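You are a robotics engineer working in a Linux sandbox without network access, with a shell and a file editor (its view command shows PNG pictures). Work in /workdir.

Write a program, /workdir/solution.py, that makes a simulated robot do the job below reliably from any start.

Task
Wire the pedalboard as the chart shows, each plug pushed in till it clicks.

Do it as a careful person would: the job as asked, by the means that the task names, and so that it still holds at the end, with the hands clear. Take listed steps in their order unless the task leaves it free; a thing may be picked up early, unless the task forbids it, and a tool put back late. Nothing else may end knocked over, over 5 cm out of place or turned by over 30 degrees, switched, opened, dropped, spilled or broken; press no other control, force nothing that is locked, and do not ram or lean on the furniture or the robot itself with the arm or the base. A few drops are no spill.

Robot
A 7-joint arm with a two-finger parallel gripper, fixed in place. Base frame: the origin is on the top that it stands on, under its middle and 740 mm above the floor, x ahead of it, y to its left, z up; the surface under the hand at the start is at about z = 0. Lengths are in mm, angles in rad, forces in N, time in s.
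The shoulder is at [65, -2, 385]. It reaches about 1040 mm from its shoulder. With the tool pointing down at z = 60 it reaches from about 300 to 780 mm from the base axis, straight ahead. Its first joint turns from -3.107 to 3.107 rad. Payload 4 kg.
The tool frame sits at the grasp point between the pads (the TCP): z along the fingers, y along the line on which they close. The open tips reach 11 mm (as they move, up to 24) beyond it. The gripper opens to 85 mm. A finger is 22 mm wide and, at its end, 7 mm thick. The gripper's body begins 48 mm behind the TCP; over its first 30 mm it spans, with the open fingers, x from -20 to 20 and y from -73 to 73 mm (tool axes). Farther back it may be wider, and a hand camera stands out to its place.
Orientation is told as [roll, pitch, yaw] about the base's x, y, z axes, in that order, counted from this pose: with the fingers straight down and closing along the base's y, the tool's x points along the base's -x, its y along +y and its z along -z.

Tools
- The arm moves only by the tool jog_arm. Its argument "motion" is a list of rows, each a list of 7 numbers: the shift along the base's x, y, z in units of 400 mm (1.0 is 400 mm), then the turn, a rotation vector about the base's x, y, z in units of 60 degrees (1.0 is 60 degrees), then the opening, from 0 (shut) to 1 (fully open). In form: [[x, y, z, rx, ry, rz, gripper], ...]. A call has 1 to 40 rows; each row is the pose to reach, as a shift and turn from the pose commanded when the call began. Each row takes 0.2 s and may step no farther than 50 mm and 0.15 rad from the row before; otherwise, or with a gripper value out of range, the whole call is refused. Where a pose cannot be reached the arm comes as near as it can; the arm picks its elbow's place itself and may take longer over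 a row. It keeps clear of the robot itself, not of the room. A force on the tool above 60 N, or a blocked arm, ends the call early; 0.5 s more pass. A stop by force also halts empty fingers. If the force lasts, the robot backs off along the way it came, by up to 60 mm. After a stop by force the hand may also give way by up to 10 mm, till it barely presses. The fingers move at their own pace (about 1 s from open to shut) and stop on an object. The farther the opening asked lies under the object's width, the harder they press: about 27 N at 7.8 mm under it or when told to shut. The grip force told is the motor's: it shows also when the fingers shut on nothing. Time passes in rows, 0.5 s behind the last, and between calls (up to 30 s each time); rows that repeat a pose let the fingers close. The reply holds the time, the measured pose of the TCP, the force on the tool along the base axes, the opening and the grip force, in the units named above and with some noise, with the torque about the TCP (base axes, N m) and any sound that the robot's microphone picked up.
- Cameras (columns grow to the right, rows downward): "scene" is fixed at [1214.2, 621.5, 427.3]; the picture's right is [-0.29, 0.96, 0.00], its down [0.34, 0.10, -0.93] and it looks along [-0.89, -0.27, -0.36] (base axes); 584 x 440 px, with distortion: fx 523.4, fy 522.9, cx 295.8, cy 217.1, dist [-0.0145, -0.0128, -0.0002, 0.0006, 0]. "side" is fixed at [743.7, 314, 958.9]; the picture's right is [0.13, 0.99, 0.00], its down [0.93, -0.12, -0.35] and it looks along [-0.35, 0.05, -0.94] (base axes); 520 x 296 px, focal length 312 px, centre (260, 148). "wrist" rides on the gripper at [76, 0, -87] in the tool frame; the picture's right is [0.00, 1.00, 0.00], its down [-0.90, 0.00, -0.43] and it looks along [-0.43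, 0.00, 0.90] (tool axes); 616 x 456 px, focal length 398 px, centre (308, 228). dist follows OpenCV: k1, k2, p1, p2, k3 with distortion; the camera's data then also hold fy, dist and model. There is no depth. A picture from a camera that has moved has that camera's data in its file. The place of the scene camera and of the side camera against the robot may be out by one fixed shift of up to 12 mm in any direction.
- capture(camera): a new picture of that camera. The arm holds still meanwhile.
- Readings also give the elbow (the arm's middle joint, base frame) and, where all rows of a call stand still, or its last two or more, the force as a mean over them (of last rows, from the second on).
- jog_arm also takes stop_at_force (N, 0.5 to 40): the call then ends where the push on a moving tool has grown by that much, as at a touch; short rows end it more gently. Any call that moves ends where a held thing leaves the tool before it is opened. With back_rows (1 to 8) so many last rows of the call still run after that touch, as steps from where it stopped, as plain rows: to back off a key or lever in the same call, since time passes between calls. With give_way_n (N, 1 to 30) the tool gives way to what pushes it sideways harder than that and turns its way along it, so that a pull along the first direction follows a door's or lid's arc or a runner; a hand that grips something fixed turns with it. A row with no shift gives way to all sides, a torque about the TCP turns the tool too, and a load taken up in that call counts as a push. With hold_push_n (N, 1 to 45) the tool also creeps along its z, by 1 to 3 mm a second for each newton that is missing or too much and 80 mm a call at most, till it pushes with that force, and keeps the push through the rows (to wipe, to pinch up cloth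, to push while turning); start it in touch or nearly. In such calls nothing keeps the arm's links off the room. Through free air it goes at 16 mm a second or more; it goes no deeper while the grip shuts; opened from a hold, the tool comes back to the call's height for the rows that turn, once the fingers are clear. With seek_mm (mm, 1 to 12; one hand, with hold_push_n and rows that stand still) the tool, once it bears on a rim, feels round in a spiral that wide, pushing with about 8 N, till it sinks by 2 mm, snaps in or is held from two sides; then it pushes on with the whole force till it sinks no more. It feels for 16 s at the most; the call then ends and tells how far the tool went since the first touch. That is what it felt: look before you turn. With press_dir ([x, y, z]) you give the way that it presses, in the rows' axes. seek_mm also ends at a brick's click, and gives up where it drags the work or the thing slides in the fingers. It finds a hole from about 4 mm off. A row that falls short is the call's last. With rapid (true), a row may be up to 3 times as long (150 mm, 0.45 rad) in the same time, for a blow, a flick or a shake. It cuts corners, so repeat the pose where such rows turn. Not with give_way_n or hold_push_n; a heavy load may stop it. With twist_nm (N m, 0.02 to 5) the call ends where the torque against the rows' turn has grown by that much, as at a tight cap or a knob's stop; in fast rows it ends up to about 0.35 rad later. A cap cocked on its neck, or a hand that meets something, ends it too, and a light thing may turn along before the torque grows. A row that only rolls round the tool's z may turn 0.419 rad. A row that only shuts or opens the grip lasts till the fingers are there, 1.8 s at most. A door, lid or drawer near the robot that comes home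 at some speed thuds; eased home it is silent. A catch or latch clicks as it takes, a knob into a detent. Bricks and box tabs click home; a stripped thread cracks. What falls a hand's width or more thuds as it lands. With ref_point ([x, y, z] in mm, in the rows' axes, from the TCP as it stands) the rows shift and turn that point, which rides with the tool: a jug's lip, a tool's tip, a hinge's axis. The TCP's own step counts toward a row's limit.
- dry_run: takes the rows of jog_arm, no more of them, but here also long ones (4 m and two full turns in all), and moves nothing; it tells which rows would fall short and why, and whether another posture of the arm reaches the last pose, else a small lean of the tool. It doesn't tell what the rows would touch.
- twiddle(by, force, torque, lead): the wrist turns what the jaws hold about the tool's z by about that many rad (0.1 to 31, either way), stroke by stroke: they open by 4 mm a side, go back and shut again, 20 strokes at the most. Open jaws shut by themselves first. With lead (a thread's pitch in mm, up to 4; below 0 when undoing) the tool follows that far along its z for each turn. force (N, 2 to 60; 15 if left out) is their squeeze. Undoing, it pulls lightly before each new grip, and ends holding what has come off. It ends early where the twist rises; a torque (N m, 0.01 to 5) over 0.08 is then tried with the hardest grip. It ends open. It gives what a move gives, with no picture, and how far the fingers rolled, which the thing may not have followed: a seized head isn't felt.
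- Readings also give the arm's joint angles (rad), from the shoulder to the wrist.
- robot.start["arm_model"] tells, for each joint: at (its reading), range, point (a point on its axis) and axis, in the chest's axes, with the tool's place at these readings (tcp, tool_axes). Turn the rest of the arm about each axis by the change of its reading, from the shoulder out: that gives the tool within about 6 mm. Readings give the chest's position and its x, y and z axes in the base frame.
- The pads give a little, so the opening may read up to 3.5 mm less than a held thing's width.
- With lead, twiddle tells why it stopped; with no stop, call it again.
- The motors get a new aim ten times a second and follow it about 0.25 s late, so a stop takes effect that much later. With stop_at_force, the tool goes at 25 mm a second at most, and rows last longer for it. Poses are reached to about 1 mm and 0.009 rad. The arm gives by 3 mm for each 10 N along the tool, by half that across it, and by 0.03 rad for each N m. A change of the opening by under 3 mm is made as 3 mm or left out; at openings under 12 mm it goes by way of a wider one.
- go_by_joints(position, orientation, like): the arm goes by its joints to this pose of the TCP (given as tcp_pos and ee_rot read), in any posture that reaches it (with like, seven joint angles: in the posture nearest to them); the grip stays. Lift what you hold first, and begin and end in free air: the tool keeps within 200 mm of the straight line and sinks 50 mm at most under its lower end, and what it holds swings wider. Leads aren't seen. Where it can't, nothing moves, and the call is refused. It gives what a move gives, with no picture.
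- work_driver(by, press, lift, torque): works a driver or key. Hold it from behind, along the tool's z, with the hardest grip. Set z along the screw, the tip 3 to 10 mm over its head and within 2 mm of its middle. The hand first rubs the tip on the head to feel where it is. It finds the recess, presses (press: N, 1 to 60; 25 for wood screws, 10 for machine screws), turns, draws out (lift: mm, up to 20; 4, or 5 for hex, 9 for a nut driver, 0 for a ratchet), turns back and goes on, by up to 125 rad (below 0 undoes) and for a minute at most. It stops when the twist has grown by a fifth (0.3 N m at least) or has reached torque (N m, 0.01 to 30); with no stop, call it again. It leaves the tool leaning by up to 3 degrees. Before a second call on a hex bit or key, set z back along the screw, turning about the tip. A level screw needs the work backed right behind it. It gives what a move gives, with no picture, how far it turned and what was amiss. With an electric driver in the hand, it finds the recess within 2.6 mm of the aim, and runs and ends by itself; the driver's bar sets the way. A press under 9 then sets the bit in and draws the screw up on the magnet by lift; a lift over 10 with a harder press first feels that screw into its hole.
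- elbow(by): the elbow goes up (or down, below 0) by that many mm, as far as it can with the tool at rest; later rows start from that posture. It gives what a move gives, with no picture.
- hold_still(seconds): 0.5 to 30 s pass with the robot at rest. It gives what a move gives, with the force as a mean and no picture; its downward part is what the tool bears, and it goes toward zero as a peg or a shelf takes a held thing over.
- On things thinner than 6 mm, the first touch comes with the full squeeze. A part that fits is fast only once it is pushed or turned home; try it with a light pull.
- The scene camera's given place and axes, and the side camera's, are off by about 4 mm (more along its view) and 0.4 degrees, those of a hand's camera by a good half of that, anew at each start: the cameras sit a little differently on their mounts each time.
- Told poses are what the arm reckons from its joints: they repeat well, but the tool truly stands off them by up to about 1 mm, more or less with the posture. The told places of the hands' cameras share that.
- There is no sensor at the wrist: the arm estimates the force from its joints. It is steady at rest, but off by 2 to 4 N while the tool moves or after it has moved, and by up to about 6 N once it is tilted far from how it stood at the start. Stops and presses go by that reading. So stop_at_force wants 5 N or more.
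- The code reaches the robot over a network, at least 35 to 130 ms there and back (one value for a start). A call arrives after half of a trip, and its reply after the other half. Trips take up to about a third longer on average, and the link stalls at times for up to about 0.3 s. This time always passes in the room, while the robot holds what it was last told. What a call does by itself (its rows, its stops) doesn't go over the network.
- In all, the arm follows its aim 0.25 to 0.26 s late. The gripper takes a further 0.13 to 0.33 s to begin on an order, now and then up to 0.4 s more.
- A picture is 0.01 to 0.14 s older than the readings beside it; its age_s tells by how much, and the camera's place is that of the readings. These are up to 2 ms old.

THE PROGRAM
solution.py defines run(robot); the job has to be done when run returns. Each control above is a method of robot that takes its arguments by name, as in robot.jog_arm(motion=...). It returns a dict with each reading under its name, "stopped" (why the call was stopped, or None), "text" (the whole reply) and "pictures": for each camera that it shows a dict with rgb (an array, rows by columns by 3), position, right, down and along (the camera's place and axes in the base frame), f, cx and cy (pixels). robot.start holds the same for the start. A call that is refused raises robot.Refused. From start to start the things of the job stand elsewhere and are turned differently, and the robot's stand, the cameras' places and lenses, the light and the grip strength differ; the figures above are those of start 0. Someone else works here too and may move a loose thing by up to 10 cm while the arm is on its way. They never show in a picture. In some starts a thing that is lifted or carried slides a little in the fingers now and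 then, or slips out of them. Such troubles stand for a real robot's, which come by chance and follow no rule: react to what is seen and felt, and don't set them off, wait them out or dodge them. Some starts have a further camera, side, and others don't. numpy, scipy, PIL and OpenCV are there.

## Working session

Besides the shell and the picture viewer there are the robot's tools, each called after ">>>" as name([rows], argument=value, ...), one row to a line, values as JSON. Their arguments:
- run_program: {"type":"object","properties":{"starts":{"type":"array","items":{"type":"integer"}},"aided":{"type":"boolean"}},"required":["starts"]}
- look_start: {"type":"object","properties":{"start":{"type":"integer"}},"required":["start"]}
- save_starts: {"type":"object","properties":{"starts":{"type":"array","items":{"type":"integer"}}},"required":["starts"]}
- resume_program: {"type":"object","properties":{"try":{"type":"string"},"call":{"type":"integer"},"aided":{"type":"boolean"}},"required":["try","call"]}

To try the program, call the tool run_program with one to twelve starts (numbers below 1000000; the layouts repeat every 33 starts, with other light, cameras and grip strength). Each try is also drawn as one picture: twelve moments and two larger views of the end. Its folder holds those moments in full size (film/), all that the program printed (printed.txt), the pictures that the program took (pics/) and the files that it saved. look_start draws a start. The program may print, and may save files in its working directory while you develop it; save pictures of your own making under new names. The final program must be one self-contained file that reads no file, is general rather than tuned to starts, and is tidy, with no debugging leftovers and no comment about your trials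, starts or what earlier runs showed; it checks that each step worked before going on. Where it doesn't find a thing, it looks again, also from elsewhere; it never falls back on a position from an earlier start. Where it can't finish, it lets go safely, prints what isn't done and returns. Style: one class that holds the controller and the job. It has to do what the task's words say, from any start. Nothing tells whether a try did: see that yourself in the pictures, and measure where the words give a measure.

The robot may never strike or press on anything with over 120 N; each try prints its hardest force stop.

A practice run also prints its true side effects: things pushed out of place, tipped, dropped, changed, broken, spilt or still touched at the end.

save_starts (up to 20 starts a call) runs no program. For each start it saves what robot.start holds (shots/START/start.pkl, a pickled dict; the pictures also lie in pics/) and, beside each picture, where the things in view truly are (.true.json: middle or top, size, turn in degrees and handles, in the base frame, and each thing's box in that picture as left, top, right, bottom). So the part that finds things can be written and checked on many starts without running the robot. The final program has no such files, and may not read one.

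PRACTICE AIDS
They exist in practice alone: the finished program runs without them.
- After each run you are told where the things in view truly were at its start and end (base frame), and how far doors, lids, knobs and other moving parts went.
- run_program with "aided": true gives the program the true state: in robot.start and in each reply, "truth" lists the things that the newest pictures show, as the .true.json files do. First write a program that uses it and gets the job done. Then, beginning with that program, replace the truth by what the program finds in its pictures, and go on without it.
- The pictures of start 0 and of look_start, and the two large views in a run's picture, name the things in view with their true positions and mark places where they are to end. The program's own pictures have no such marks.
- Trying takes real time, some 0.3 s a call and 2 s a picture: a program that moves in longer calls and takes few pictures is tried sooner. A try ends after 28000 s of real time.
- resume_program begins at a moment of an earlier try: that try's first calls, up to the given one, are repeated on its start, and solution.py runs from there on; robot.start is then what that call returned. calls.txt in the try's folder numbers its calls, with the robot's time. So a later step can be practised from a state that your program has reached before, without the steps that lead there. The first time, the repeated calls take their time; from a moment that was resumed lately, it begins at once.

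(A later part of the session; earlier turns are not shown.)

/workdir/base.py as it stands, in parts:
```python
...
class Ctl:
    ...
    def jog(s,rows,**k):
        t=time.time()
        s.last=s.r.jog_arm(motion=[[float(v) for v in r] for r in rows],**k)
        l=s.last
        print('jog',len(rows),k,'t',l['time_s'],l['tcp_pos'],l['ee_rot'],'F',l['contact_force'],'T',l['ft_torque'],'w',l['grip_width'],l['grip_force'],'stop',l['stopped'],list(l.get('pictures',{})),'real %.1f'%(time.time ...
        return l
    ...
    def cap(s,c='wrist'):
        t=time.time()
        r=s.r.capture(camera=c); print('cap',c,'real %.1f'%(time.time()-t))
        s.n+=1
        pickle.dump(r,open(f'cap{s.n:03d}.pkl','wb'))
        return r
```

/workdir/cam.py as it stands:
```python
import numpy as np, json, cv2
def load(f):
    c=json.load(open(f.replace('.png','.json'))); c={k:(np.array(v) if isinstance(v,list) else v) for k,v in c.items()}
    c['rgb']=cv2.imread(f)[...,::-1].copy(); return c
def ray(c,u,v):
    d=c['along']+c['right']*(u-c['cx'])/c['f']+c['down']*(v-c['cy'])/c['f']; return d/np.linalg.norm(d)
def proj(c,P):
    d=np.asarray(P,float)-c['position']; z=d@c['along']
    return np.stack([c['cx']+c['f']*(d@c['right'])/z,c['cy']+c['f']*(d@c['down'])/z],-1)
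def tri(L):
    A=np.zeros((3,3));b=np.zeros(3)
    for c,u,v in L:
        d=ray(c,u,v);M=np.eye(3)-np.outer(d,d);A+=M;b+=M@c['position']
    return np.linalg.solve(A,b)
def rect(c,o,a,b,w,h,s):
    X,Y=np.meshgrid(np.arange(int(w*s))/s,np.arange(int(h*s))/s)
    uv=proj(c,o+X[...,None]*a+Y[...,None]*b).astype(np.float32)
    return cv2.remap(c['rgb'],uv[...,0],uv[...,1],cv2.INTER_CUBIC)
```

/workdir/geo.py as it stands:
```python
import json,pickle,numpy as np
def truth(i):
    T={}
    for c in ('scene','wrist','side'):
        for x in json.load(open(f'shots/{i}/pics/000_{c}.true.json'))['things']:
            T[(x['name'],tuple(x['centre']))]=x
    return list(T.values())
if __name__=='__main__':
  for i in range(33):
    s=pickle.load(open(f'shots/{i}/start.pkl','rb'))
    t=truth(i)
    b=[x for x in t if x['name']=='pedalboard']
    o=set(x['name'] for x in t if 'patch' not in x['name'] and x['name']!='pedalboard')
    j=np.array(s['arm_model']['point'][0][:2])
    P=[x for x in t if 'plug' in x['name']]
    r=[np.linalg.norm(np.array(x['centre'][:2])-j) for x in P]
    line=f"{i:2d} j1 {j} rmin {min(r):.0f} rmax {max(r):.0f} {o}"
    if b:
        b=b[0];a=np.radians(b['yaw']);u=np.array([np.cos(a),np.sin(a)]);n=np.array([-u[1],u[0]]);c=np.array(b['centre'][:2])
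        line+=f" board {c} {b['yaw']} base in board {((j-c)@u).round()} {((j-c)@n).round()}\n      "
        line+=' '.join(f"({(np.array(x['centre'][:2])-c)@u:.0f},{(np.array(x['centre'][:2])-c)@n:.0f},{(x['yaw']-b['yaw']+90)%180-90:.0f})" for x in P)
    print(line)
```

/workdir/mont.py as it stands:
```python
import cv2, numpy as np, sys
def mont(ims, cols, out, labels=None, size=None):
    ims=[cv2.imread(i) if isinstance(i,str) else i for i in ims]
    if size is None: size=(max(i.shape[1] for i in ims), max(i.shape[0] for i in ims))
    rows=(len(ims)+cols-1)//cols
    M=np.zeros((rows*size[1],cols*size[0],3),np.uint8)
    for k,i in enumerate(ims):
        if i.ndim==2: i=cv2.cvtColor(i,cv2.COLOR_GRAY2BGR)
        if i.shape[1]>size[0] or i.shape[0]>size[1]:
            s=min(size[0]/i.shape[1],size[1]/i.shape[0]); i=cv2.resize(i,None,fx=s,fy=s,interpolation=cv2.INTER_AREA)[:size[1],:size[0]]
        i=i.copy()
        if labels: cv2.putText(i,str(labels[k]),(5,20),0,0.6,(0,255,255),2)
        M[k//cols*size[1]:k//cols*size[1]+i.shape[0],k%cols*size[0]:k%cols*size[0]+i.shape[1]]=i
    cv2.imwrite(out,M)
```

```bash
cd /workdir; grep -v -E '^cap|^0]]$|pedalboard|-109' runs/005_start0/printed.txt | cut -c1-330 | head -32
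```

```text
jog 3 {'stop_at_force': 30} t 49.4 [300.4, 426.0, 62.5] [0.002, 0.003, 2.37] F [8.2, -9.6, 2.4] T [-0.27, -0.15, 0.1] w 14.3 26.4 stop None [] real 3.9
{} 0]]
    yellow patch plug -105.4 -82.3 44.0 46.0 91
    yellow patch plug -79.7 -110.3 7.0 52.0 90
jog 3 {'stop_at_force': 30} t 50.6 [300.4, 426.0, 62.5] [0.004, 0.007, 2.37] F [9.3, -12.3, 5.0] T [-0.33, -0.19, 0.15] w 14.3 26.6 stop None [] real 3.8
{} 1, -0.0001, 1.0]]
    yellow patch plug -105.4 -82.3 44.0 46.0 90
    yellow patch plug -79.7 -110.3 7.0 52.0 90
jog 3 {'stop_at_force': 30} t 51.9 [300.3, 426.2, 62.5] [0.004, 0.01, 2.368] F [11.3, -14.8, 5.5] T [-0.35, -0.19, 0.16] w 14.3 27.1 stop None [] real 2.7
{} 1, -0.0001, 1.0]]
    yellow patch plug -105.4 -82.3 44.0 46.0 90
    yellow patch plug -79.7 -110.3 7.0 52.0 90
jog 3 {'stop_at_force': 30} t 53.1 [300.1, 426.3, 62.5] [0.005, 0.015, 2.367] F [13.4, -16.7, 4.0] T [-0.4, -0.24, 0.17] w 14.3 27.3 stop None [] real 3.8
{} 001, 1.0]]
    yellow patch plug -105.4 -82.3 44.0 46.0 90
    yellow patch plug -79.7 -110.3 7.0 52.0 90
jog 3 {'stop_at_force': 30} t 54.4 [299.9, 426.4, 62.3] [0.005, 0.019, 2.367] F [14.9, -17.4, 4.1] T [-0.46, -0.38, 0.2] w 14.3 26.8 stop None [] real 4.6
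{} 001, 1.0]]
    yellow patch plug -105.4 -82.3 44.0 46.0 90
    yellow patch plug -79.7 -110.3 7.0 52.0 90
jog 3 {'stop_at_force': 30} t 55.7 [298.8, 427.8, 61.8] [0.007, 0.023, 2.367] F [14.2, -19.0, 4.2] T [-0.43, -0.28, 0.23] w 14.3 27.0 stop None [] real 3.8
{} 001, 1.0]]
    yellow patch plug -105.4 -82.3 44.0 46.0 90
    yellow patch plug -79.7 -110.3 7.0 52.0 90
jog 3 {'stop_at_force': 30} t 56.9 [296.9, 429.4, 61.3] [0.007, 0.023, 2.367] F [14.0, -19.4, 4.2] T [-0.41, -0.36, 0.25] w 14.3 26.6 stop None [] real 3.9
{} 1, -0.0001, 1.0]]
    yellow patch plug -105.4 -82.3 44.0 46.0 90
    yellow patch plug -79.7 -110.3 7.0 52.0 90
jog 3 {'stop_at_force': 30} t 58.2 [296.0, 430.2, 61.1] [0.007, 0.023, 2.365] F [14.6, -19.3, 2.6] T [-0.46, -0.2, 0.15] w 14.3 26.7 stop None [] real 4.1
{} 0]]
    yellow patch plug -104.7 -81.6 44.0 46.0 90
jog 3 {'stop_at_force': 30} t 59.4 [294.0, 431.7, 61.2] [0.007, 0.023, 2.365] F [14.5, -19.4, 2.0] T [-0.43, -0.21, 0.13] w 14.3 26.5 stop None [] real 4.7
```

```bash
cd /workdir; sed -n 18,26p runs/004_start0/calls.txt; cat base.py > solution.py; cat >> solution.py <<'E'
def run(robot):
    c=Ctl(robot); c.g=0
    a=np.radians(46);u=np.array([np.cos(a),np.sin(a),0]);n=np.array([-u[1],u[0],0]);o=np.array([308,565,0]);z=np.array([0,0,1.])
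    known=set(c.last)
    def tr():
        print('   EXTRA',{k:v for k,v in c.last.items() if k not in known}, repr(c.last['text'].split('chest axes')[1].split(']]')[1]))
        T=c.cap()['truth']
        for x in T:
            if x['name'] in('yellow patch plug','pedalboard'): p=np.array(x['centre'])-o; print('   ',x['name'],round(p@u,1),round(p@n,1),p[2],x['yaw'],x['tilt'])
    c.jog([[*(n*i*2/400),0,0,0,0] for i in range(1,14)],stop_at_force=20); tr()
    for k in range(14):
        c.jog([[*(n*i*0.7/400),0,0,0,0] for i in (1,2,3)],stop_at_force=30); tr()
        if c.last['stopped'] or np.linalg.norm(c.last['contact_force'])>18: break
    for k in range(14):
        c.jog([[*(-n*i*1.5/400),0,0,0,0] for i in (1,2,3)],stop_at_force=30); tr()
E
```

```text
18 28.6 s capture
19 29.8 s jog_arm
20 30.6 s jog_arm
21 30.6 s capture
22 30.7 s capture
23 32.1 s jog_arm
24 32.2 s capture
25 33.5 s jog_arm
26 33.6 s capture
```

>>> resume_program(try="runs/004_start0", call=22, aided=true)

```text
start 0: the program ran to its end; ended at 69 s after 58 calls; force stops 0; side effects: pb yellow lead a is still touched; picture: runs/006_start0/film.png
truly, at the start (base frame, mm): red patch lead middle [316.0, 180.0, 3.0]; red patch plug middle [226.0, 287.0, 7.0], turned 30.0 degrees; red patch plug middle [267.0, 311.0, 7.0], turned 30.0 degrees; yellow patch lead middle [412.0, 267.0, 3.0]; yellow patch plug middle [313.0, 359.0, 7.0], turned 37.0 degrees; yellow patch plug middle [352.0, 387.0, 7.0], turned 37.0 degrees; blue patch lead middle [490.0, 317.0, 3.0]; blue patch plug middle [402.0, 421.0, 7.0], turned 30.0 degrees; blue patch plug middle [443.0, 445.0, 7.0], turned 30.0 degrees; white patch lead middle [567.0, 416.0, 3.0]; white patch plug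 middle [455.0, 495.0, 7.0], turned 44.0 degrees; white patch plug middle [489.0, 529.0, 7.0], turned 44.0 degrees; green patch lead middle [700.0, 541.0, 2.0]; green patch plug middle [563.0, 553.0, 7.0], turned 75.0 degrees; green patch plug middle [575.0, 599.0, 7.0], turned 75.0 degrees; pedalboard middle [308.0, 565.0, 43.0], turned 46.0 degrees
truly, at the end (base frame, mm): red patch lead middle [316.0, 180.0, 3.0]; red patch plug middle [226.0, 287.0, 7.0], turned 30.0 degrees; red patch plug middle [267.0, 311.0, 7.0], turned 30.0 degrees; yellow patch lead middle [418.0, 317.0, 12.0]; yellow patch plug middle [329.0, 401.0, 43.0], turned 46.0 degrees; yellow patch plug middle [334.0, 429.0, 7.0], turned 43.0 degrees; blue patch lead middle [490.0, 317.0, 3.0]; blue patch plug middle [402.0, 421.0, 7.0], turned 30.0 degrees; blue patch plug middle [443.0, 445.0, 7.0], turned 30.0 degrees; white patch lead middle [567.0, 416.0, 3.0]; white patch plug middle [455.0, 495.0, 7.0], turned 44.0 degrees; white patch plug middle [489.0, 529.0, 7.0], turned 44.0 degrees; green patch lead middle [700.0, 541.0, 2.0]; green patch plug middle [563.0, 553.0, 7.0], turned 75.0 degrees; green patch plug middle [575.0, 599.0, 7.0], turned 75.0 degrees; pedalboard middle [308.0, 565.0, 43.0], turned 46.0 degrees
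A {"joints allow a turn about the tool's z of": [4.189, -2.618]} ''
cap wrist real 0.9
    yellow patch plug -105.0 -100.0 44.0 46.0 90
    yellow patch plug -79.7 -110.3 7.0 53.0 90
    pedalboard 0.0 0.0 43.0 46.0 0
jog 3 {'stop_at_force': 30} t 62.8 [317.9, 409.5, 62.5] [0.002, 0.0, 2.377] F [-2.0, 0.0, -1.1] T [-0.18, 0.21, 0.06] w 14.3 26.9 stop None [] real 4.3
   EXTRA {"joints allow a turn about the tool's z of": [4.363, -2.618], 'heard': 'pop'} '\nheard: pop'
cap wrist real 0.8
    yellow patch plug -104.4 -106.4 44.0 46.0 90
    yellow patch plug -79.7 -110.3 7.0 52.0 90
    pedalboard 0.0 0.0 43.0 46.0 0
jog 3 {'stop_at_force': 30} t 64.0 [322.2, 406.6, 62.1] [-0.002, 0.0, 2.374] F [-1.0, 0.3, -2.3] T [-0.1, 0.01, -0.04] w 14.3 26.3 stop None [] real 5.2
   EXTRA {"joints allow a turn about the tool's z of": [4.363, -2.618]} ''
cap wrist real 0.9
    yellow patch plug -103.8 -111.3 44.0 46.0 90
    yellow patch plug -79.0 -111.1 7.0 49.0 90
    pedalboard 0.0 0.0 43.0 46.0 0
jog 3 {'stop_at_force': 30} t 65.3 [324.7, 403.1, 61.7] [0.0, 0.0, 2.374] F [-1.0, -0.1, -2.3] T [-0.06, 0.03, -0.11] w 14.3 26.8 stop None [] real 4.8
   EXTRA {"joints allow a turn about the tool's z of": [4.363, -2.618]} ''
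cap wrist real 1.0
    yellow patch plug -104.6 -116.3 43.0 46.0 90
    yellow patch plug -79.7 -110.3 7.0 48.0 90
    pedalboard 0.0 0.0 43.0 46.0 0
jog 3 {'stop_at_force': 30} t 66.5 [328.4, 400.2, 61.8] [0.0, 0.0, 2.374] F [0.0, 0.3, -2.0] T [-0.09, 0.12, 0.06] w 14.3 26.3 stop None [] real 5.3
   EXTRA {"joints allow a turn about the tool's z of": [4.363, -2.618]} ''
cap wrist real 0.8
    yellow patch plug -103.9 -119.8 43.0 46.0 90
    yellow patch plug -79.0 -111.1 7.0 46.0 90
    pedalboard 0.0 0.0 43.0 46.0 0
jog 3 {'stop_at_force': 30} t 67.8 [331.7, 397.7, 61.6] [0.0, 0.0, 2.374] F [-0.3, 0.2, -2.1] T [0.03, 0.12, -0.05] w 14.3 27.3 stop None [] real 3.9
   EXTRA {"joints allow a turn about the tool's z of": [4.363, -2.618]} ''
cap wrist real 0.8
    yellow patch plug -103.3 -124.8 43.0 46.0 90
    yellow patch plug -79.7 -111.8 7.0 44.0 90
    pedalboard 0.0 0.0 43.0 46.0 0
jog 3 {'stop_at_force': 30} t 69.0 [334.7, 394.4, 61.7] [0.0, 0.0, 2.374] F [-0.6, -0.1, -1.8] T [0.05, 0.0, 0.0] w 14.3 26.3 stop None [] real 4.0
   EXTRA {"joints allow a turn about the tool's z of": [4.363, -2.618]} ''
cap wrist real 0.9
    yellow patch plug -103.4 -129.0 43.0 46.0 90
    yellow patch plug -79.8 -113.2 7.0 43.0 90
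    pedalboard 0.0 0.0 43.0 46.0 0
```

```bash
cd /workdir; grep -v -E '^cap|pedalboard| 7.0 ' runs/006_start0/printed.txt | cut -c1-230 | sed 's/{.stop_at_force.: 30}//' | grep -v "EXTRA {} ''"
```

```text
jog 13 {'stop_at_force': 20} t 33.9 [311.9, 414.9, 62.4] [0.003, 0.003, 2.374] F [0.2, -2.5, -0.1] T [-0.02, -0.15, 0.08] w 14.3 26.3 stop None [] real 16.8
   EXTRA {"joints allow a turn about the tool's z of": [4.189, -2.618]} ''
    yellow patch plug -105.0 -98.6 44.0 46.0 90
jog 3  t 35.1 [310.5, 416.1, 62.3] [0.005, 0.004, 2.374] F [0.1, -2.9, 0.2] T [-0.07, -0.18, 0.03] w 14.3 26.6 stop None [] real 4.3
   EXTRA {"joints allow a turn about the tool's z of": [4.189, -2.618]} ''
    yellow patch plug -104.9 -97.2 44.0 46.0 90
jog 3  t 36.4 [309.8, 417.3, 62.5] [0.005, 0.005, 2.374] F [0.5, -3.0, -0.1] T [-0.13, -0.1, -0.05] w 14.3 27.3 stop None [] real 4.3
   EXTRA {"joints allow a turn about the tool's z of": [4.189, -2.618]} ''
    yellow patch plug -104.9 -95.8 44.0 46.0 90
jog 3  t 37.6 [309.2, 417.7, 62.3] [0.003, 0.005, 2.374] F [1.5, -4.6, 2.0] T [-0.05, -0.02, 0.06] w 14.3 26.4 stop None [] real 2.8
   EXTRA {"joints allow a turn about the tool's z of": [4.189, -2.618]} ''
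    yellow patch plug -104.9 -94.4 44.0 46.0 91
jog 3  t 39.0 [308.7, 418.2, 62.3] [0.005, 0.007, 2.374] F [2.1, -6.6, 2.4] T [-0.04, -0.13, 0.05] w 14.3 27.4 stop None [] real 4.0
   EXTRA {"joints allow a turn about the tool's z of": [4.189, -2.618]} ''
    yellow patch plug -104.9 -92.9 44.0 46.0 90
jog 3  t 40.2 [307.7, 418.9, 62.4] [0.005, 0.009, 2.37] F [4.2, -7.5, 2.6] T [-0.06, -0.1, 0.04] w 14.3 26.9 stop None [] real 3.9
   EXTRA {"joints allow a turn about the tool's z of": [4.189, -2.618]} ''
    yellow patch plug -104.9 -92.9 44.0 46.0 90
jog 3  t 41.5 [305.8, 420.6, 62.4] [0.005, 0.012, 2.37] F [4.5, -7.0, 0.8] T [-0.19, -0.14, 0.09] w 14.3 26.7 stop None [] real 4.5
   EXTRA {"joints allow a turn about the tool's z of": [4.189, -2.618]} ''
    yellow patch plug -104.8 -90.1 44.0 46.0 90
jog 3  t 42.7 [305.0, 421.5, 62.6] [0.007, 0.012, 2.37] F [4.9, -7.8, 0.9] T [-0.09, -0.04, 0.04] w 14.3 27.0 stop None [] real 2.8
   EXTRA {"joints allow a turn about the tool's z of": [4.189, -2.618]} ''
    yellow patch plug -104.8 -88.7 44.0 46.0 90
jog 3  t 44.0 [303.2, 423.3, 62.3] [0.005, 0.011, 2.372] F [4.1, -7.8, 3.8] T [-0.06, 0.04, 0.1] w 14.3 26.9 stop None [] real 3.9
   EXTRA {"joints allow a turn about the tool's z of": [4.189, -2.618]} ''
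    yellow patch plug -104.8 -85.9 44.0 46.0 91
jog 3  t 45.2 [301.8, 424.8, 62.5] [0.007, 0.012, 2.372] F [4.3, -8.5, 2.3] T [0.0, 0.08, 0.03] w 14.3 26.6 stop None [] real 4.8
   EXTRA {"joints allow a turn about the tool's z of": [4.189, -2.618]} ''
    yellow patch plug -104.7 -84.5 44.0 46.0 91
jog 3  t 46.5 [300.4, 426.2, 62.5] [0.005, 0.014, 2.37] F [5.0, -7.1, 2.1] T [-0.21, -0.13, 0.04] w 14.3 27.0 stop None [] real 5.1
   EXTRA {"joints allow a turn about the tool's z of": [4.189, -2.618], 'heard': 'snap'} '\nheard: snap'
    yellow patch plug -105.4 -82.3 44.0 46.0 90
jog 3  t 47.7 [300.4, 426.2, 62.5] [0.005, 0.014, 2.37] F [6.3, -9.2, 4.5] T [-0.22, -0.08, 0.08] w 14.3 26.7 stop None [] real 3.7
   EXTRA {"joints allow a turn about the tool's z of": [4.189, -2.618]} ''
    yellow patch plug -105.4 -82.3 44.0 46.0 90
jog 3  t 49.0 [300.3, 426.3, 62.5] [0.007, 0.018, 2.369] F [7.9, -11.7, 4.9] T [-0.24, -0.13, 0.09] w 14.3 26.8 stop None [] real 3.9
   EXTRA {"joints allow a turn about the tool's z of": [4.189, -2.618]} ''
    yellow patch plug -105.4 -82.3 44.0 46.0 90
jog 3  t 50.2 [300.2, 426.4, 62.5] [0.009, 0.023, 2.369] F [9.8, -14.0, 5.3] T [-0.29, -0.15, 0.11] w 14.3 26.7 stop None [] real 3.6
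   EXTRA {"joints allow a turn about the tool's z of": [4.189, -2.618]} ''
    yellow patch plug -105.4 -82.3 44.0 46.0 90
jog 3  t 51.5 [300.1, 426.5, 62.4] [0.008, 0.028, 2.366] F [11.4, -16.1, 5.9] T [-0.35, -0.19, 0.14] w 14.3 26.7 stop None [] real 3.2
   EXTRA {"joints allow a turn about the tool's z of": [4.189, -2.618]} ''
    yellow patch plug -105.4 -82.3 44.0 46.0 90
jog 3  t 52.7 [300.1, 426.4, 62.3] [0.007, 0.024, 2.368] F [8.1, -10.8, 2.5] T [-0.38, -0.28, 0.07] w 14.3 26.5 stop None [] real 3.4
   EXTRA {"joints allow a turn about the tool's z of": [4.189, -2.618]} ''
    yellow patch plug -105.4 -82.3 44.0 46.0 91
jog 3  t 54.0 [300.3, 426.4, 62.2] [0.007, 0.019, 2.37] F [3.4, -6.6, 1.5] T [-0.37, -0.28, 0.07] w 14.3 27.4 stop None [] real 4.1
   EXTRA {"joints allow a turn about the tool's z of": [4.189, -2.618]} ''
    yellow patch plug -105.4 -82.3 44.0 46.0 91
jog 3  t 55.2 [300.3, 426.3, 62.1] [0.006, 0.014, 2.374] F [-0.4, -1.9, 0.6] T [-0.31, -0.27, 0.0] w 14.3 27.0 stop None [] real 3.6
   EXTRA {"joints allow a turn about the tool's z of": [4.189, -2.618]} ''
    yellow patch plug -105.4 -82.3 44.0 46.0 91
jog 3  t 56.5 [300.4, 426.1, 62.1] [0.002, 0.003, 2.376] F [-4.5, 2.8, -1.1] T [-0.32, -0.21, -0.02] w 14.3 26.6 stop None [] real 3.7
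   EXTRA {"joints allow a turn about the tool's z of": [4.189, -2.618]} ''
    yellow patch plug -105.4 -82.3 44.0 46.0 91
jog 3  t 57.8 [300.5, 426.1, 62.0] [0.002, -0.004, 2.377] F [-7.4, 5.4, -1.3] T [-0.24, -0.12, -0.01] w 14.3 26.8 stop None [] real 3.7
   EXTRA {"joints allow a turn about the tool's z of": [4.189, -2.618]} ''
    yellow patch plug -104.7 -83.0 44.0 46.0 91
jog 3  t 59.0 [300.7, 425.9, 62.0] [0.0, -0.011, 2.38] F [-11.0, 9.4, -2.4] T [-0.17, -0.07, -0.03] w 14.3 26.8 stop None [] real 2.5
   EXTRA {"joints allow a turn about the tool's z of": [4.189, -2.618]} ''
    yellow patch plug -104.7 -83.0 44.0 46.0 91
jog 3  t 60.3 [304.5, 421.8, 62.0] [0.0, -0.012, 2.38] F [-10.6, 8.5, -3.0] T [-0.18, -0.03, -0.06] w 14.3 27.1 stop None [] real 4.0
   EXTRA {"joints allow a turn about the tool's z of": [4.189, -2.618]} ''
    yellow patch plug -104.8 -88.7 44.0 46.0 91
jog 3  t 61.5 [313.2, 413.6, 62.2] [0.002, -0.007, 2.379] F [-3.1, 1.3, 0.1] T [-0.1, 0.26, 0.05] w 14.3 26.9 stop None [] real 4.4
   EXTRA {"joints allow a turn about the tool's z of": [4.189, -2.618]} ''
    yellow patch plug -105.0 -100.0 44.0 46.0 90
jog 3  t 62.8 [317.9, 409.5, 62.5] [0.002, 0.0, 2.377] F [-2.0, 0.0, -1.1] T [-0.18, 0.21, 0.06] w 14.3 26.9 stop None [] real 4.3
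   EXTRA {"joints allow a turn about the tool's z of": [4.363, -2.618], 'heard': 'pop'} '\nheard: pop'
    yellow patch plug -104.4 -106.4 44.0 46.0 90
jog 3  t 64.0 [322.2, 406.6, 62.1] [-0.002, 0.0, 2.374] F [-1.0, 0.3, -2.3] T [-0.1, 0.01, -0.04] w 14.3 26.3 stop None [] real 5.2
   EXTRA {"joints allow a turn about the tool's z of": [4.363, -2.618]} ''
    yellow patch plug -103.8 -111.3 44.0 46.0 90
jog 3  t 65.3 [324.7, 403.1, 61.7] [0.0, 0.0, 2.374] F [-1.0, -0.1, -2.3] T [-0.06, 0.03, -0.11] w 14.3 26.8 stop None [] real 4.8
   EXTRA {"joints allow a turn about the tool's z of": [4.363, -2.618]} ''
    yellow patch plug -104.6 -116.3 43.0 46.0 90
jog 3  t 66.5 [328.4, 400.2, 61.8] [0.0, 0.0, 2.374] F [0.0, 0.3, -2.0] T [-0.09, 0.12, 0.06] w 14.3 26.3 stop None [] real 5.3
   EXTRA {"joints allow a turn about the tool's z of": [4.363, -2.618]} ''
    yellow patch plug -103.9 -119.8 43.0 46.0 90
jog 3  t 67.8 [331.7, 397.7, 61.6] [0.0, 0.0, 2.374] F [-0.3, 0.2, -2.1] T [0.03, 0.12, -0.05] w 14.3 27.3 stop None [] real 3.9
   EXTRA {"joints allow a turn about the tool's z of": [4.363, -2.618]} ''
    yellow patch plug -103.3 -124.8 43.0 46.0 90
jog 3  t 69.0 [334.7, 394.4, 61.7] [0.0, 0.0, 2.374] F [-0.6, -0.1, -1.8] T [0.05, 0.0, 0.0] w 14.3 26.3 stop None [] real 4.0
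   EXTRA {"joints allow a turn about the tool's z of": [4.363, -2.618]} ''
    yellow patch plug -103.4 -129.0 43.0 46.0 90
```

```bash
cd /workdir; python3 -c "
from cam import *
from mont import *
from geo import truth
D='runs/003_start0/pics/'
C={k:load(D+f'{k:03d}_wrist.png') for k in (0,5,7,10,12,14,16,19,21)}
a=np.radians(46);u=np.array([np.cos(a),np.sin(a),0]);n=np.array([-u[1],u[0],0]);o=np.array([308,565,0]);z=np.array([0,0,1.])
ims=[rect(C[k],o-260*u-71*n+90*z,u,-z,520,90,3)[...,::-1] for k in (5,16)]
ims+=[rect(C[k],o-260*u+80*n+74*z,u,-n,520,160,3)[...,::-1] for k in (5,)]
cv2.imwrite('v/a.png',np.vstack(ims))
for i in range(33):
    for x in truth(i):
        if x['name'] in('wiring chart',): print(i,x)
"
```

```text
2 {'name': 'wiring chart', 'centre': [244.0, 631.0, 133.0], 'size': [420.0, 193.0, 265.0], 'yaw': 45.0, 'tilt': 0, 'foot_top_z': [0.0, 265.0], 'box': [289, 77, 390, 179]}
7 {'name': 'wiring chart', 'centre': [151.0, 698.0, 133.0], 'size': [420.0, 193.0, 265.0], 'yaw': 45.0, 'tilt': 0, 'foot_top_z': [0.0, 265.0], 'box': [56, 36, 225, 185]}
17 {'name': 'wiring chart', 'centre': [222.0, 627.0, 133.0], 'size': [420.0, 193.0, 265.0], 'yaw': 45.0, 'tilt': 0, 'foot_top_z': [0.0, 265.0], 'box': [340, 0, 520, 196]}
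18 {'name': 'wiring chart', 'centre': [257.0, 662.0, 133.0], 'size': [420.0, 193.0, 265.0], 'yaw': 45.0, 'tilt': 0, 'foot_top_z': [0.0, 265.0], 'box': [295, 10, 443, 158]}
23 {'name': 'wiring chart', 'centre': [226.0, 627.0, 133.0], 'size': [420.0, 193.0, 265.0], 'yaw': 46.0, 'tilt': 0, 'foot_top_z': [0.0, 265.0], 'box': [46, 52, 211, 190]}
26 {'name': 'wiring chart', 'centre': [116.0, 662.0, 133.0], 'size': [420.0, 193.0, 265.0], 'yaw': 45.0, 'tilt': 0, 'foot_top_z': [0.0, 265.0], 'box': [325, 17, 486, 196]}
27 {'name': 'wiring chart', 'centre': [500.0, 387.0, 133.0], 'size': [420.0, 193.0, 265.0], 'yaw': 0.0, 'tilt': 0, 'foot_top_z': [0.0, 265.0], 'box': [250, 0, 398, 101]}
```

View /workdir/v/a.png

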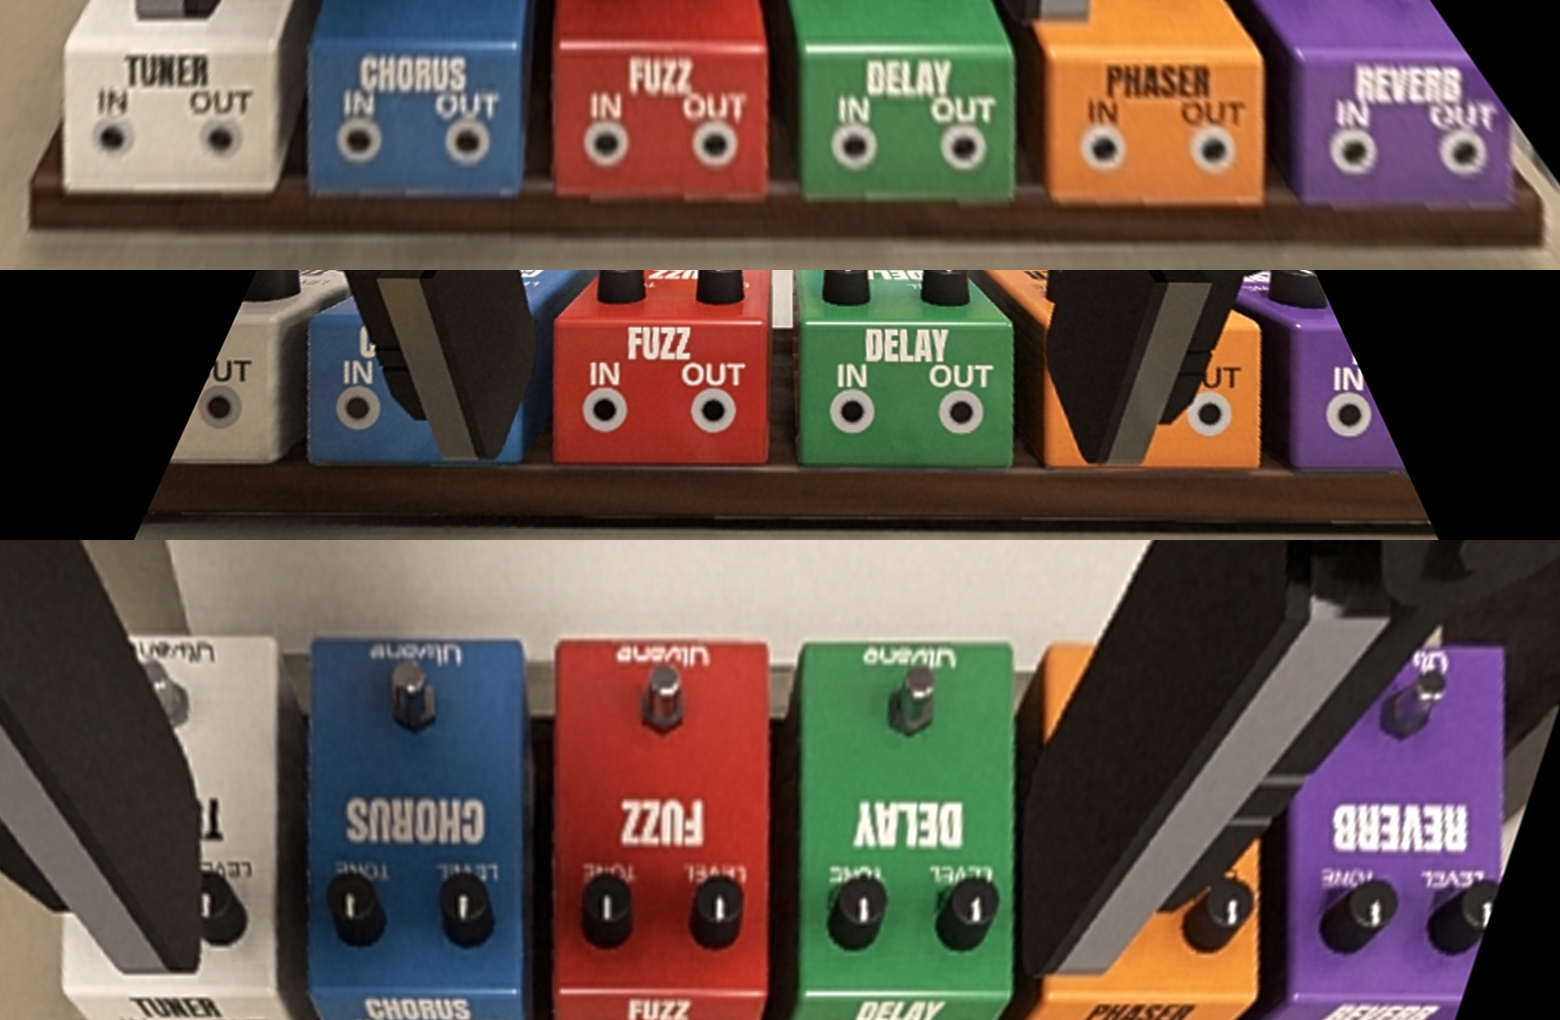

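```bash
cd /workdir; cat > t_coarse.py <<'E'
import numpy as np, cv2, pickle, time
from geo import truth
from mont import mont
HUES={'red':(-14,12,.55),'orange':(18,38,.62),'green':(105,170,.33),'blue':(192,232,.38),'purple':(248,300,.3)}
SLOTS=(np.arange(6)-2.5)*82
def project(c,P):
    d=(P-c['position'])@np.array([c['right'],c['down'],c['along']]).T
    z=np.maximum(d[...,2],1.); x=d[...,0]/z; y=d[...,1]/z
    if 'dist' in c:
        k1,k2,p1,p2,k3=c['dist']; r=np.minimum(x*x+y*y,1.5); k=1+r*(k1+r*(k2+r*k3))
        x,y=x*k+2*p1*x*y+p2*(r+2*x*x),y*k+2*p2*x*y+p1*(r+2*y*y)
    return np.stack([c['cx']+c['f']*x,c['cy']+c.get('fy',c['f'])*y],-1)
def classes(rgb):
    h,s,v=cv2.split(cv2.cvtColor(rgb.astype(np.float32)/255,cv2.COLOR_RGB2HSV))
    L=np.zeros(h.shape,np.uint8)
    top=np.percentile(v,90)
    L[v<.4*top]=7
    L[(s<.25)&(v>.7*top)]=6
    for k,(a,b,m) in enumerate(HUES.values()):
        L[((h-a)%360<b-a)&(s>m)&(v>(.45 if k<2 else .25)*top)]=k+1
    return L
def look(L,uv):
    x=np.rint(uv[...,0]).astype(int);y=np.rint(uv[...,1]).astype(int)
    ok=(x>=0)&(y>=0)&(x<L.shape[1])&(y<L.shape[0])
    return np.where(ok,L[y.clip(0,L.shape[0]-1),x.clip(0,L.shape[1]-1)],0)
def score(c,L,poses,body,plank):
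    S=np.array([[(s+a,b,z) for a,b,z in body+plank] for s in SLOTS],np.float32)
    co,si=np.cos(poses[:,2,None,None]),np.sin(poses[:,2,None,None])
    P=np.stack([poses[:,0,None,None]+co*S[...,0]-si*S[...,1],poses[:,1,None,None]+si*S[...,0]+co*S[...,1],np.broadcast_to(S[...,2],(len(poses),)+S.shape[:2])],-1)
    l=look(L,project(c,P)); nb=len(body)
    share=np.stack([(l[...,:nb]==k).mean(-1) for k in range(1,7)],-1)
    return share.max(1).sum(-1)+.5*(l[...,nb:]==7).mean(-1).sum(-1),share
def coarse(c):
    L=classes(c['rgb'])
    g=np.stack(np.meshgrid(np.arange(-900,1000,14.),np.arange(-950,950,14.),[50.]),-1).reshape(-1,3)
    near=cv2.dilate(((L>0)&(L<6)).astype(np.uint8),np.ones((9,9),np.uint8))
    g=g[(look(near,project(c,g))>0)&(np.hypot(g[:,0],g[:,1])<1000)]
    yaws=np.radians(np.arange(0,360,4.))
    poses=np.column_stack([np.repeat(g[:,:2],len(yaws),0),np.tile(yaws,len(g))])
    to=c['position'][:2]-poses[:,:2]
    poses=poses[to[:,0]*np.sin(poses[:,2])-to[:,1]*np.cos(poses[:,2])>0]
    s=np.concatenate([score(c,L,p,[(0,0,36),(0,40,74),(0,85,74)],[(0,0,14)])[0] for p in np.array_split(poses,len(poses)//20000+1)])
    body=[(a,0,z) for a in(-29,0,29) for z in(31,45)]+[(a,b,74) for a in(-28,28) for b in(6,45,75,108)]
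    plank=[(a,0,z) for a in(-35,0,35) for z in(10,20)]
    best=poses[np.argsort(-s)[:40]]
    steps=np.stack(np.meshgrid(*[[-1,0,1]]*3),-1).reshape(-1,3)
    for k in(8,5,3,2,1):
        cand=(best[:,None]+steps*k*np.array([1,1,.004])).reshape(-1,3)
        s,sh=score(c,L,cand,body,plank)
        best=cand.reshape(len(best),-1,3)[np.arange(len(best)),s.reshape(len(best),-1).argmax(1)]
    s,sh=score(c,L,best,body,plank); k=s.argmax()
    far=np.linalg.norm(best[:,:2]-best[k,:2],axis=1)>50
    return best[k],s[k],sh[k].argmax(1),len(poses),s[far].max() if far.any() else 0
if __name__=='__main__':
  for i in range(33):
    st=pickle.load(open(f'shots/{i}/start.pkl','rb'))
    b=[x for x in truth(i) if x['name']=='pedalboard']
    out=f'{i:2d} '
    for cam in('scene','side'):
        t=time.time(); p,s,o,n,s2=coarse(st['pictures'][cam])
        e=''
        if b:
            a=np.radians(b[0]['yaw']);f=np.array(b[0]['centre'][:2])-70*np.array([-np.sin(a),np.cos(a)])
            e=f'err {(p[:2]-f).round()} {(np.degrees(p[2]-a)+180)%360-180:.1f}'
        out+=f'| {p[:2].round()} {np.degrees(p[2]):.0f} s {s:.1f}/{s2:.1f} {"".join(map(str,o))} {time.time()-t:.1f}s {e} '
    print(out)
E
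python3 t_coarse.py
```

```text
 0 | [346. 518.] 46 s 8.4/7.3 530214 0.8s err [-12.   2.] -0.3 | [355. 515.] 46 s 7.4/6.8 530214 0.4s err [-3. -1.] 0.1 
 1 | [295. 481.] 44 s 7.8/7.3 530214 0.4s  | [291. 483.] 44 s 7.8/7.2 530214 0.3s  
 2 | [413. 432.] 47 s 9.0/8.2 530214 0.5s  | [423. 435.] 47 s 7.2/6.6 530214 0.4s  
 3 | [249. 492.] 46 s 8.1/7.2 530214 0.6s err [-21.  -9.] 0.7 | [263. 515.] 45 s 8.4/7.8 530214 0.2s err [-7. 14.] 0.2 
 4 | [571. 222.] 358 s 8.9/7.7 530214 0.4s  | [570. 208.] -1 s 6.8/5.7 530214 0.5s  
 5 | [294. 525.] 46 s 8.7/7.4 530214 0.5s  | [301. 536.] 47 s 6.2/4.8 530214 0.2s  
 6 | [383. 500.] 45 s 8.4/7.7 530214 0.3s  | [343. 519.] 46 s 5.6/4.7 530214 0.3s  
 7 | [350. 515.] 44 s 8.9/7.6 530214 0.4s  | [343. 527.] 45 s 8.7/8.0 530214 0.2s  
 8 | [657. 174.] 2 s 8.6/7.9 530214 0.3s err [21. 10.] 0.1 | [629. 171.] 2 s 8.4/7.2 530214 0.4s err [-7.  7.] 0.4 
 9 | [425. 451.] 46 s 8.9/8.3 530214 0.3s err [-2.  2.] 0.1 | [400. 446.] 46 s 7.5/6.5 530214 0.3s err [-27.  -3.] -0.3 
10 | [316. 571.] 46 s 8.7/7.5 530214 0.4s  | [326. 581.] 46 s 8.6/7.8 530214 0.2s  
11 | [331. 376.] 44 s 9.0/8.0 530214 0.3s err [-2.  3.] -0.8 | [235. 344.] 40 s 5.1/5.1 553021 0.3s err [-98. -29.] -5.4 
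12 | [476. 228.] 0 s 8.4/7.7 530214 0.3s err [5. 9.] 0.5 | [549. 223.] 0 s 5.8/5.7 302145 0.2s err [78.  4.] 0.5 
13 | [422. 456.] 45 s 7.3/6.6 530214 0.3s  | [422. 459.] 45 s 7.0/6.1 530214 0.2s  
14 | [366. 464.] 44 s 8.8/8.2 530214 0.3s err [3. 2.] -1.0 | [349. 480.] 51 s 6.0/4.1 530214 0.3s err [-14.  18.] 5.9 
15 | [340. 411.] 42 s 7.9/7.2 530214 0.4s err [-32.   5.] -0.7 | [361. 404.] 43 s 8.2/7.3 530214 0.4s err [-11.  -2.] -0.4 
16 | [248. 484.] 46 s 7.8/6.7 530214 0.5s  | [219. 512.] 44 s 6.0/5.0 530214 0.2s  
17 | [404. 451.] 46 s 8.0/7.3 530214 0.3s  | [446. 491.] 48 s 5.5/5.3 302140 0.3s  
18 | [459. 483.] 45 s 8.4/7.2 530214 0.5s  | [439. 489.] 49 s 6.0/5.9 530214 0.3s  
19 | [290. 408.] 46 s 8.5/7.7 530214 0.3s  | [291. 400.] 46 s 7.3/6.7 530214 0.3s  
20 | [501. 126.] 358 s 9.0/8.4 530214 0.3s err [ 0. 10.] -0.2 | [479. 137.] 358 s 7.4/6.7 530214 0.5s err [-22.  21.] 0.1 
21 | [236. 431.] 48 s 7.1/6.5 530214 0.5s  | [281. 453.] 45 s 8.5/7.8 530214 0.2s  
22 | [605.  36.] 1 s 8.0/7.5 530214 0.5s err [-13.  13.] 0.2 | [705.  33.] 1 s 7.1/7.0 302145 0.2s err [87. 10.] -0.3 
23 | [430. 442.] 44 s 8.0/7.3 530214 0.4s  | [425. 451.] 44 s 8.6/8.0 530214 0.3s  
24 | [253. 450.] 45 s 8.7/7.9 530214 0.2s err [-9. 13.] 0.4 | [187. 523.] 226 s 6.6/5.6 412035 0.2s err [-75.  86.] -179.2 
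25 | [230. 471.] 45 s 7.5/6.5 530214 0.5s  | [235. 476.] 45 s 7.9/7.2 530214 0.3s  
26 | [299. 480.] 47 s 8.1/7.4 530214 0.3s  | [289. 485.] 51 s 5.9/5.4 530214 0.3s  
27 | [476. 130.] -3 s 8.0/7.0 530214 0.5s  | [486. 128.] 358 s 6.6/5.0 530214 0.3s  
28 | [392. 419.] 43 s 8.7/8.2 530214 0.4s err [1. 2.] 0.1 | [357. 438.] 43 s 6.2/5.7 530214 0.4s err [-34.  21.] 0.1 
29 | [265. 500.] 45 s 8.6/7.6 530214 0.5s err [-18.  -7.] -0.5 | [277. 517.] 46 s 8.5/8.1 530214 0.2s err [-6. 10.] -0.3 
30 | [647.  75.] 1 s 9.0/7.8 530214 0.4s err [-3.  1.] 0.4 | [657.  83.] 2 s 8.1/7.6 530214 0.3s err [7. 9.] 0.9 
31 | [457. 254.] 0 s 8.0/7.2 530214 0.5s  | [476. 226.] -1 s 6.4/4.8 530214 0.3s  
32 | [517. 390.] 42 s 8.6/7.3 530214 0.4s err [22.  4.] -0.8 | [497. 403.] 43 s 7.8/7.7 530214 0.3s err [ 2. 17.] -0.0 
```

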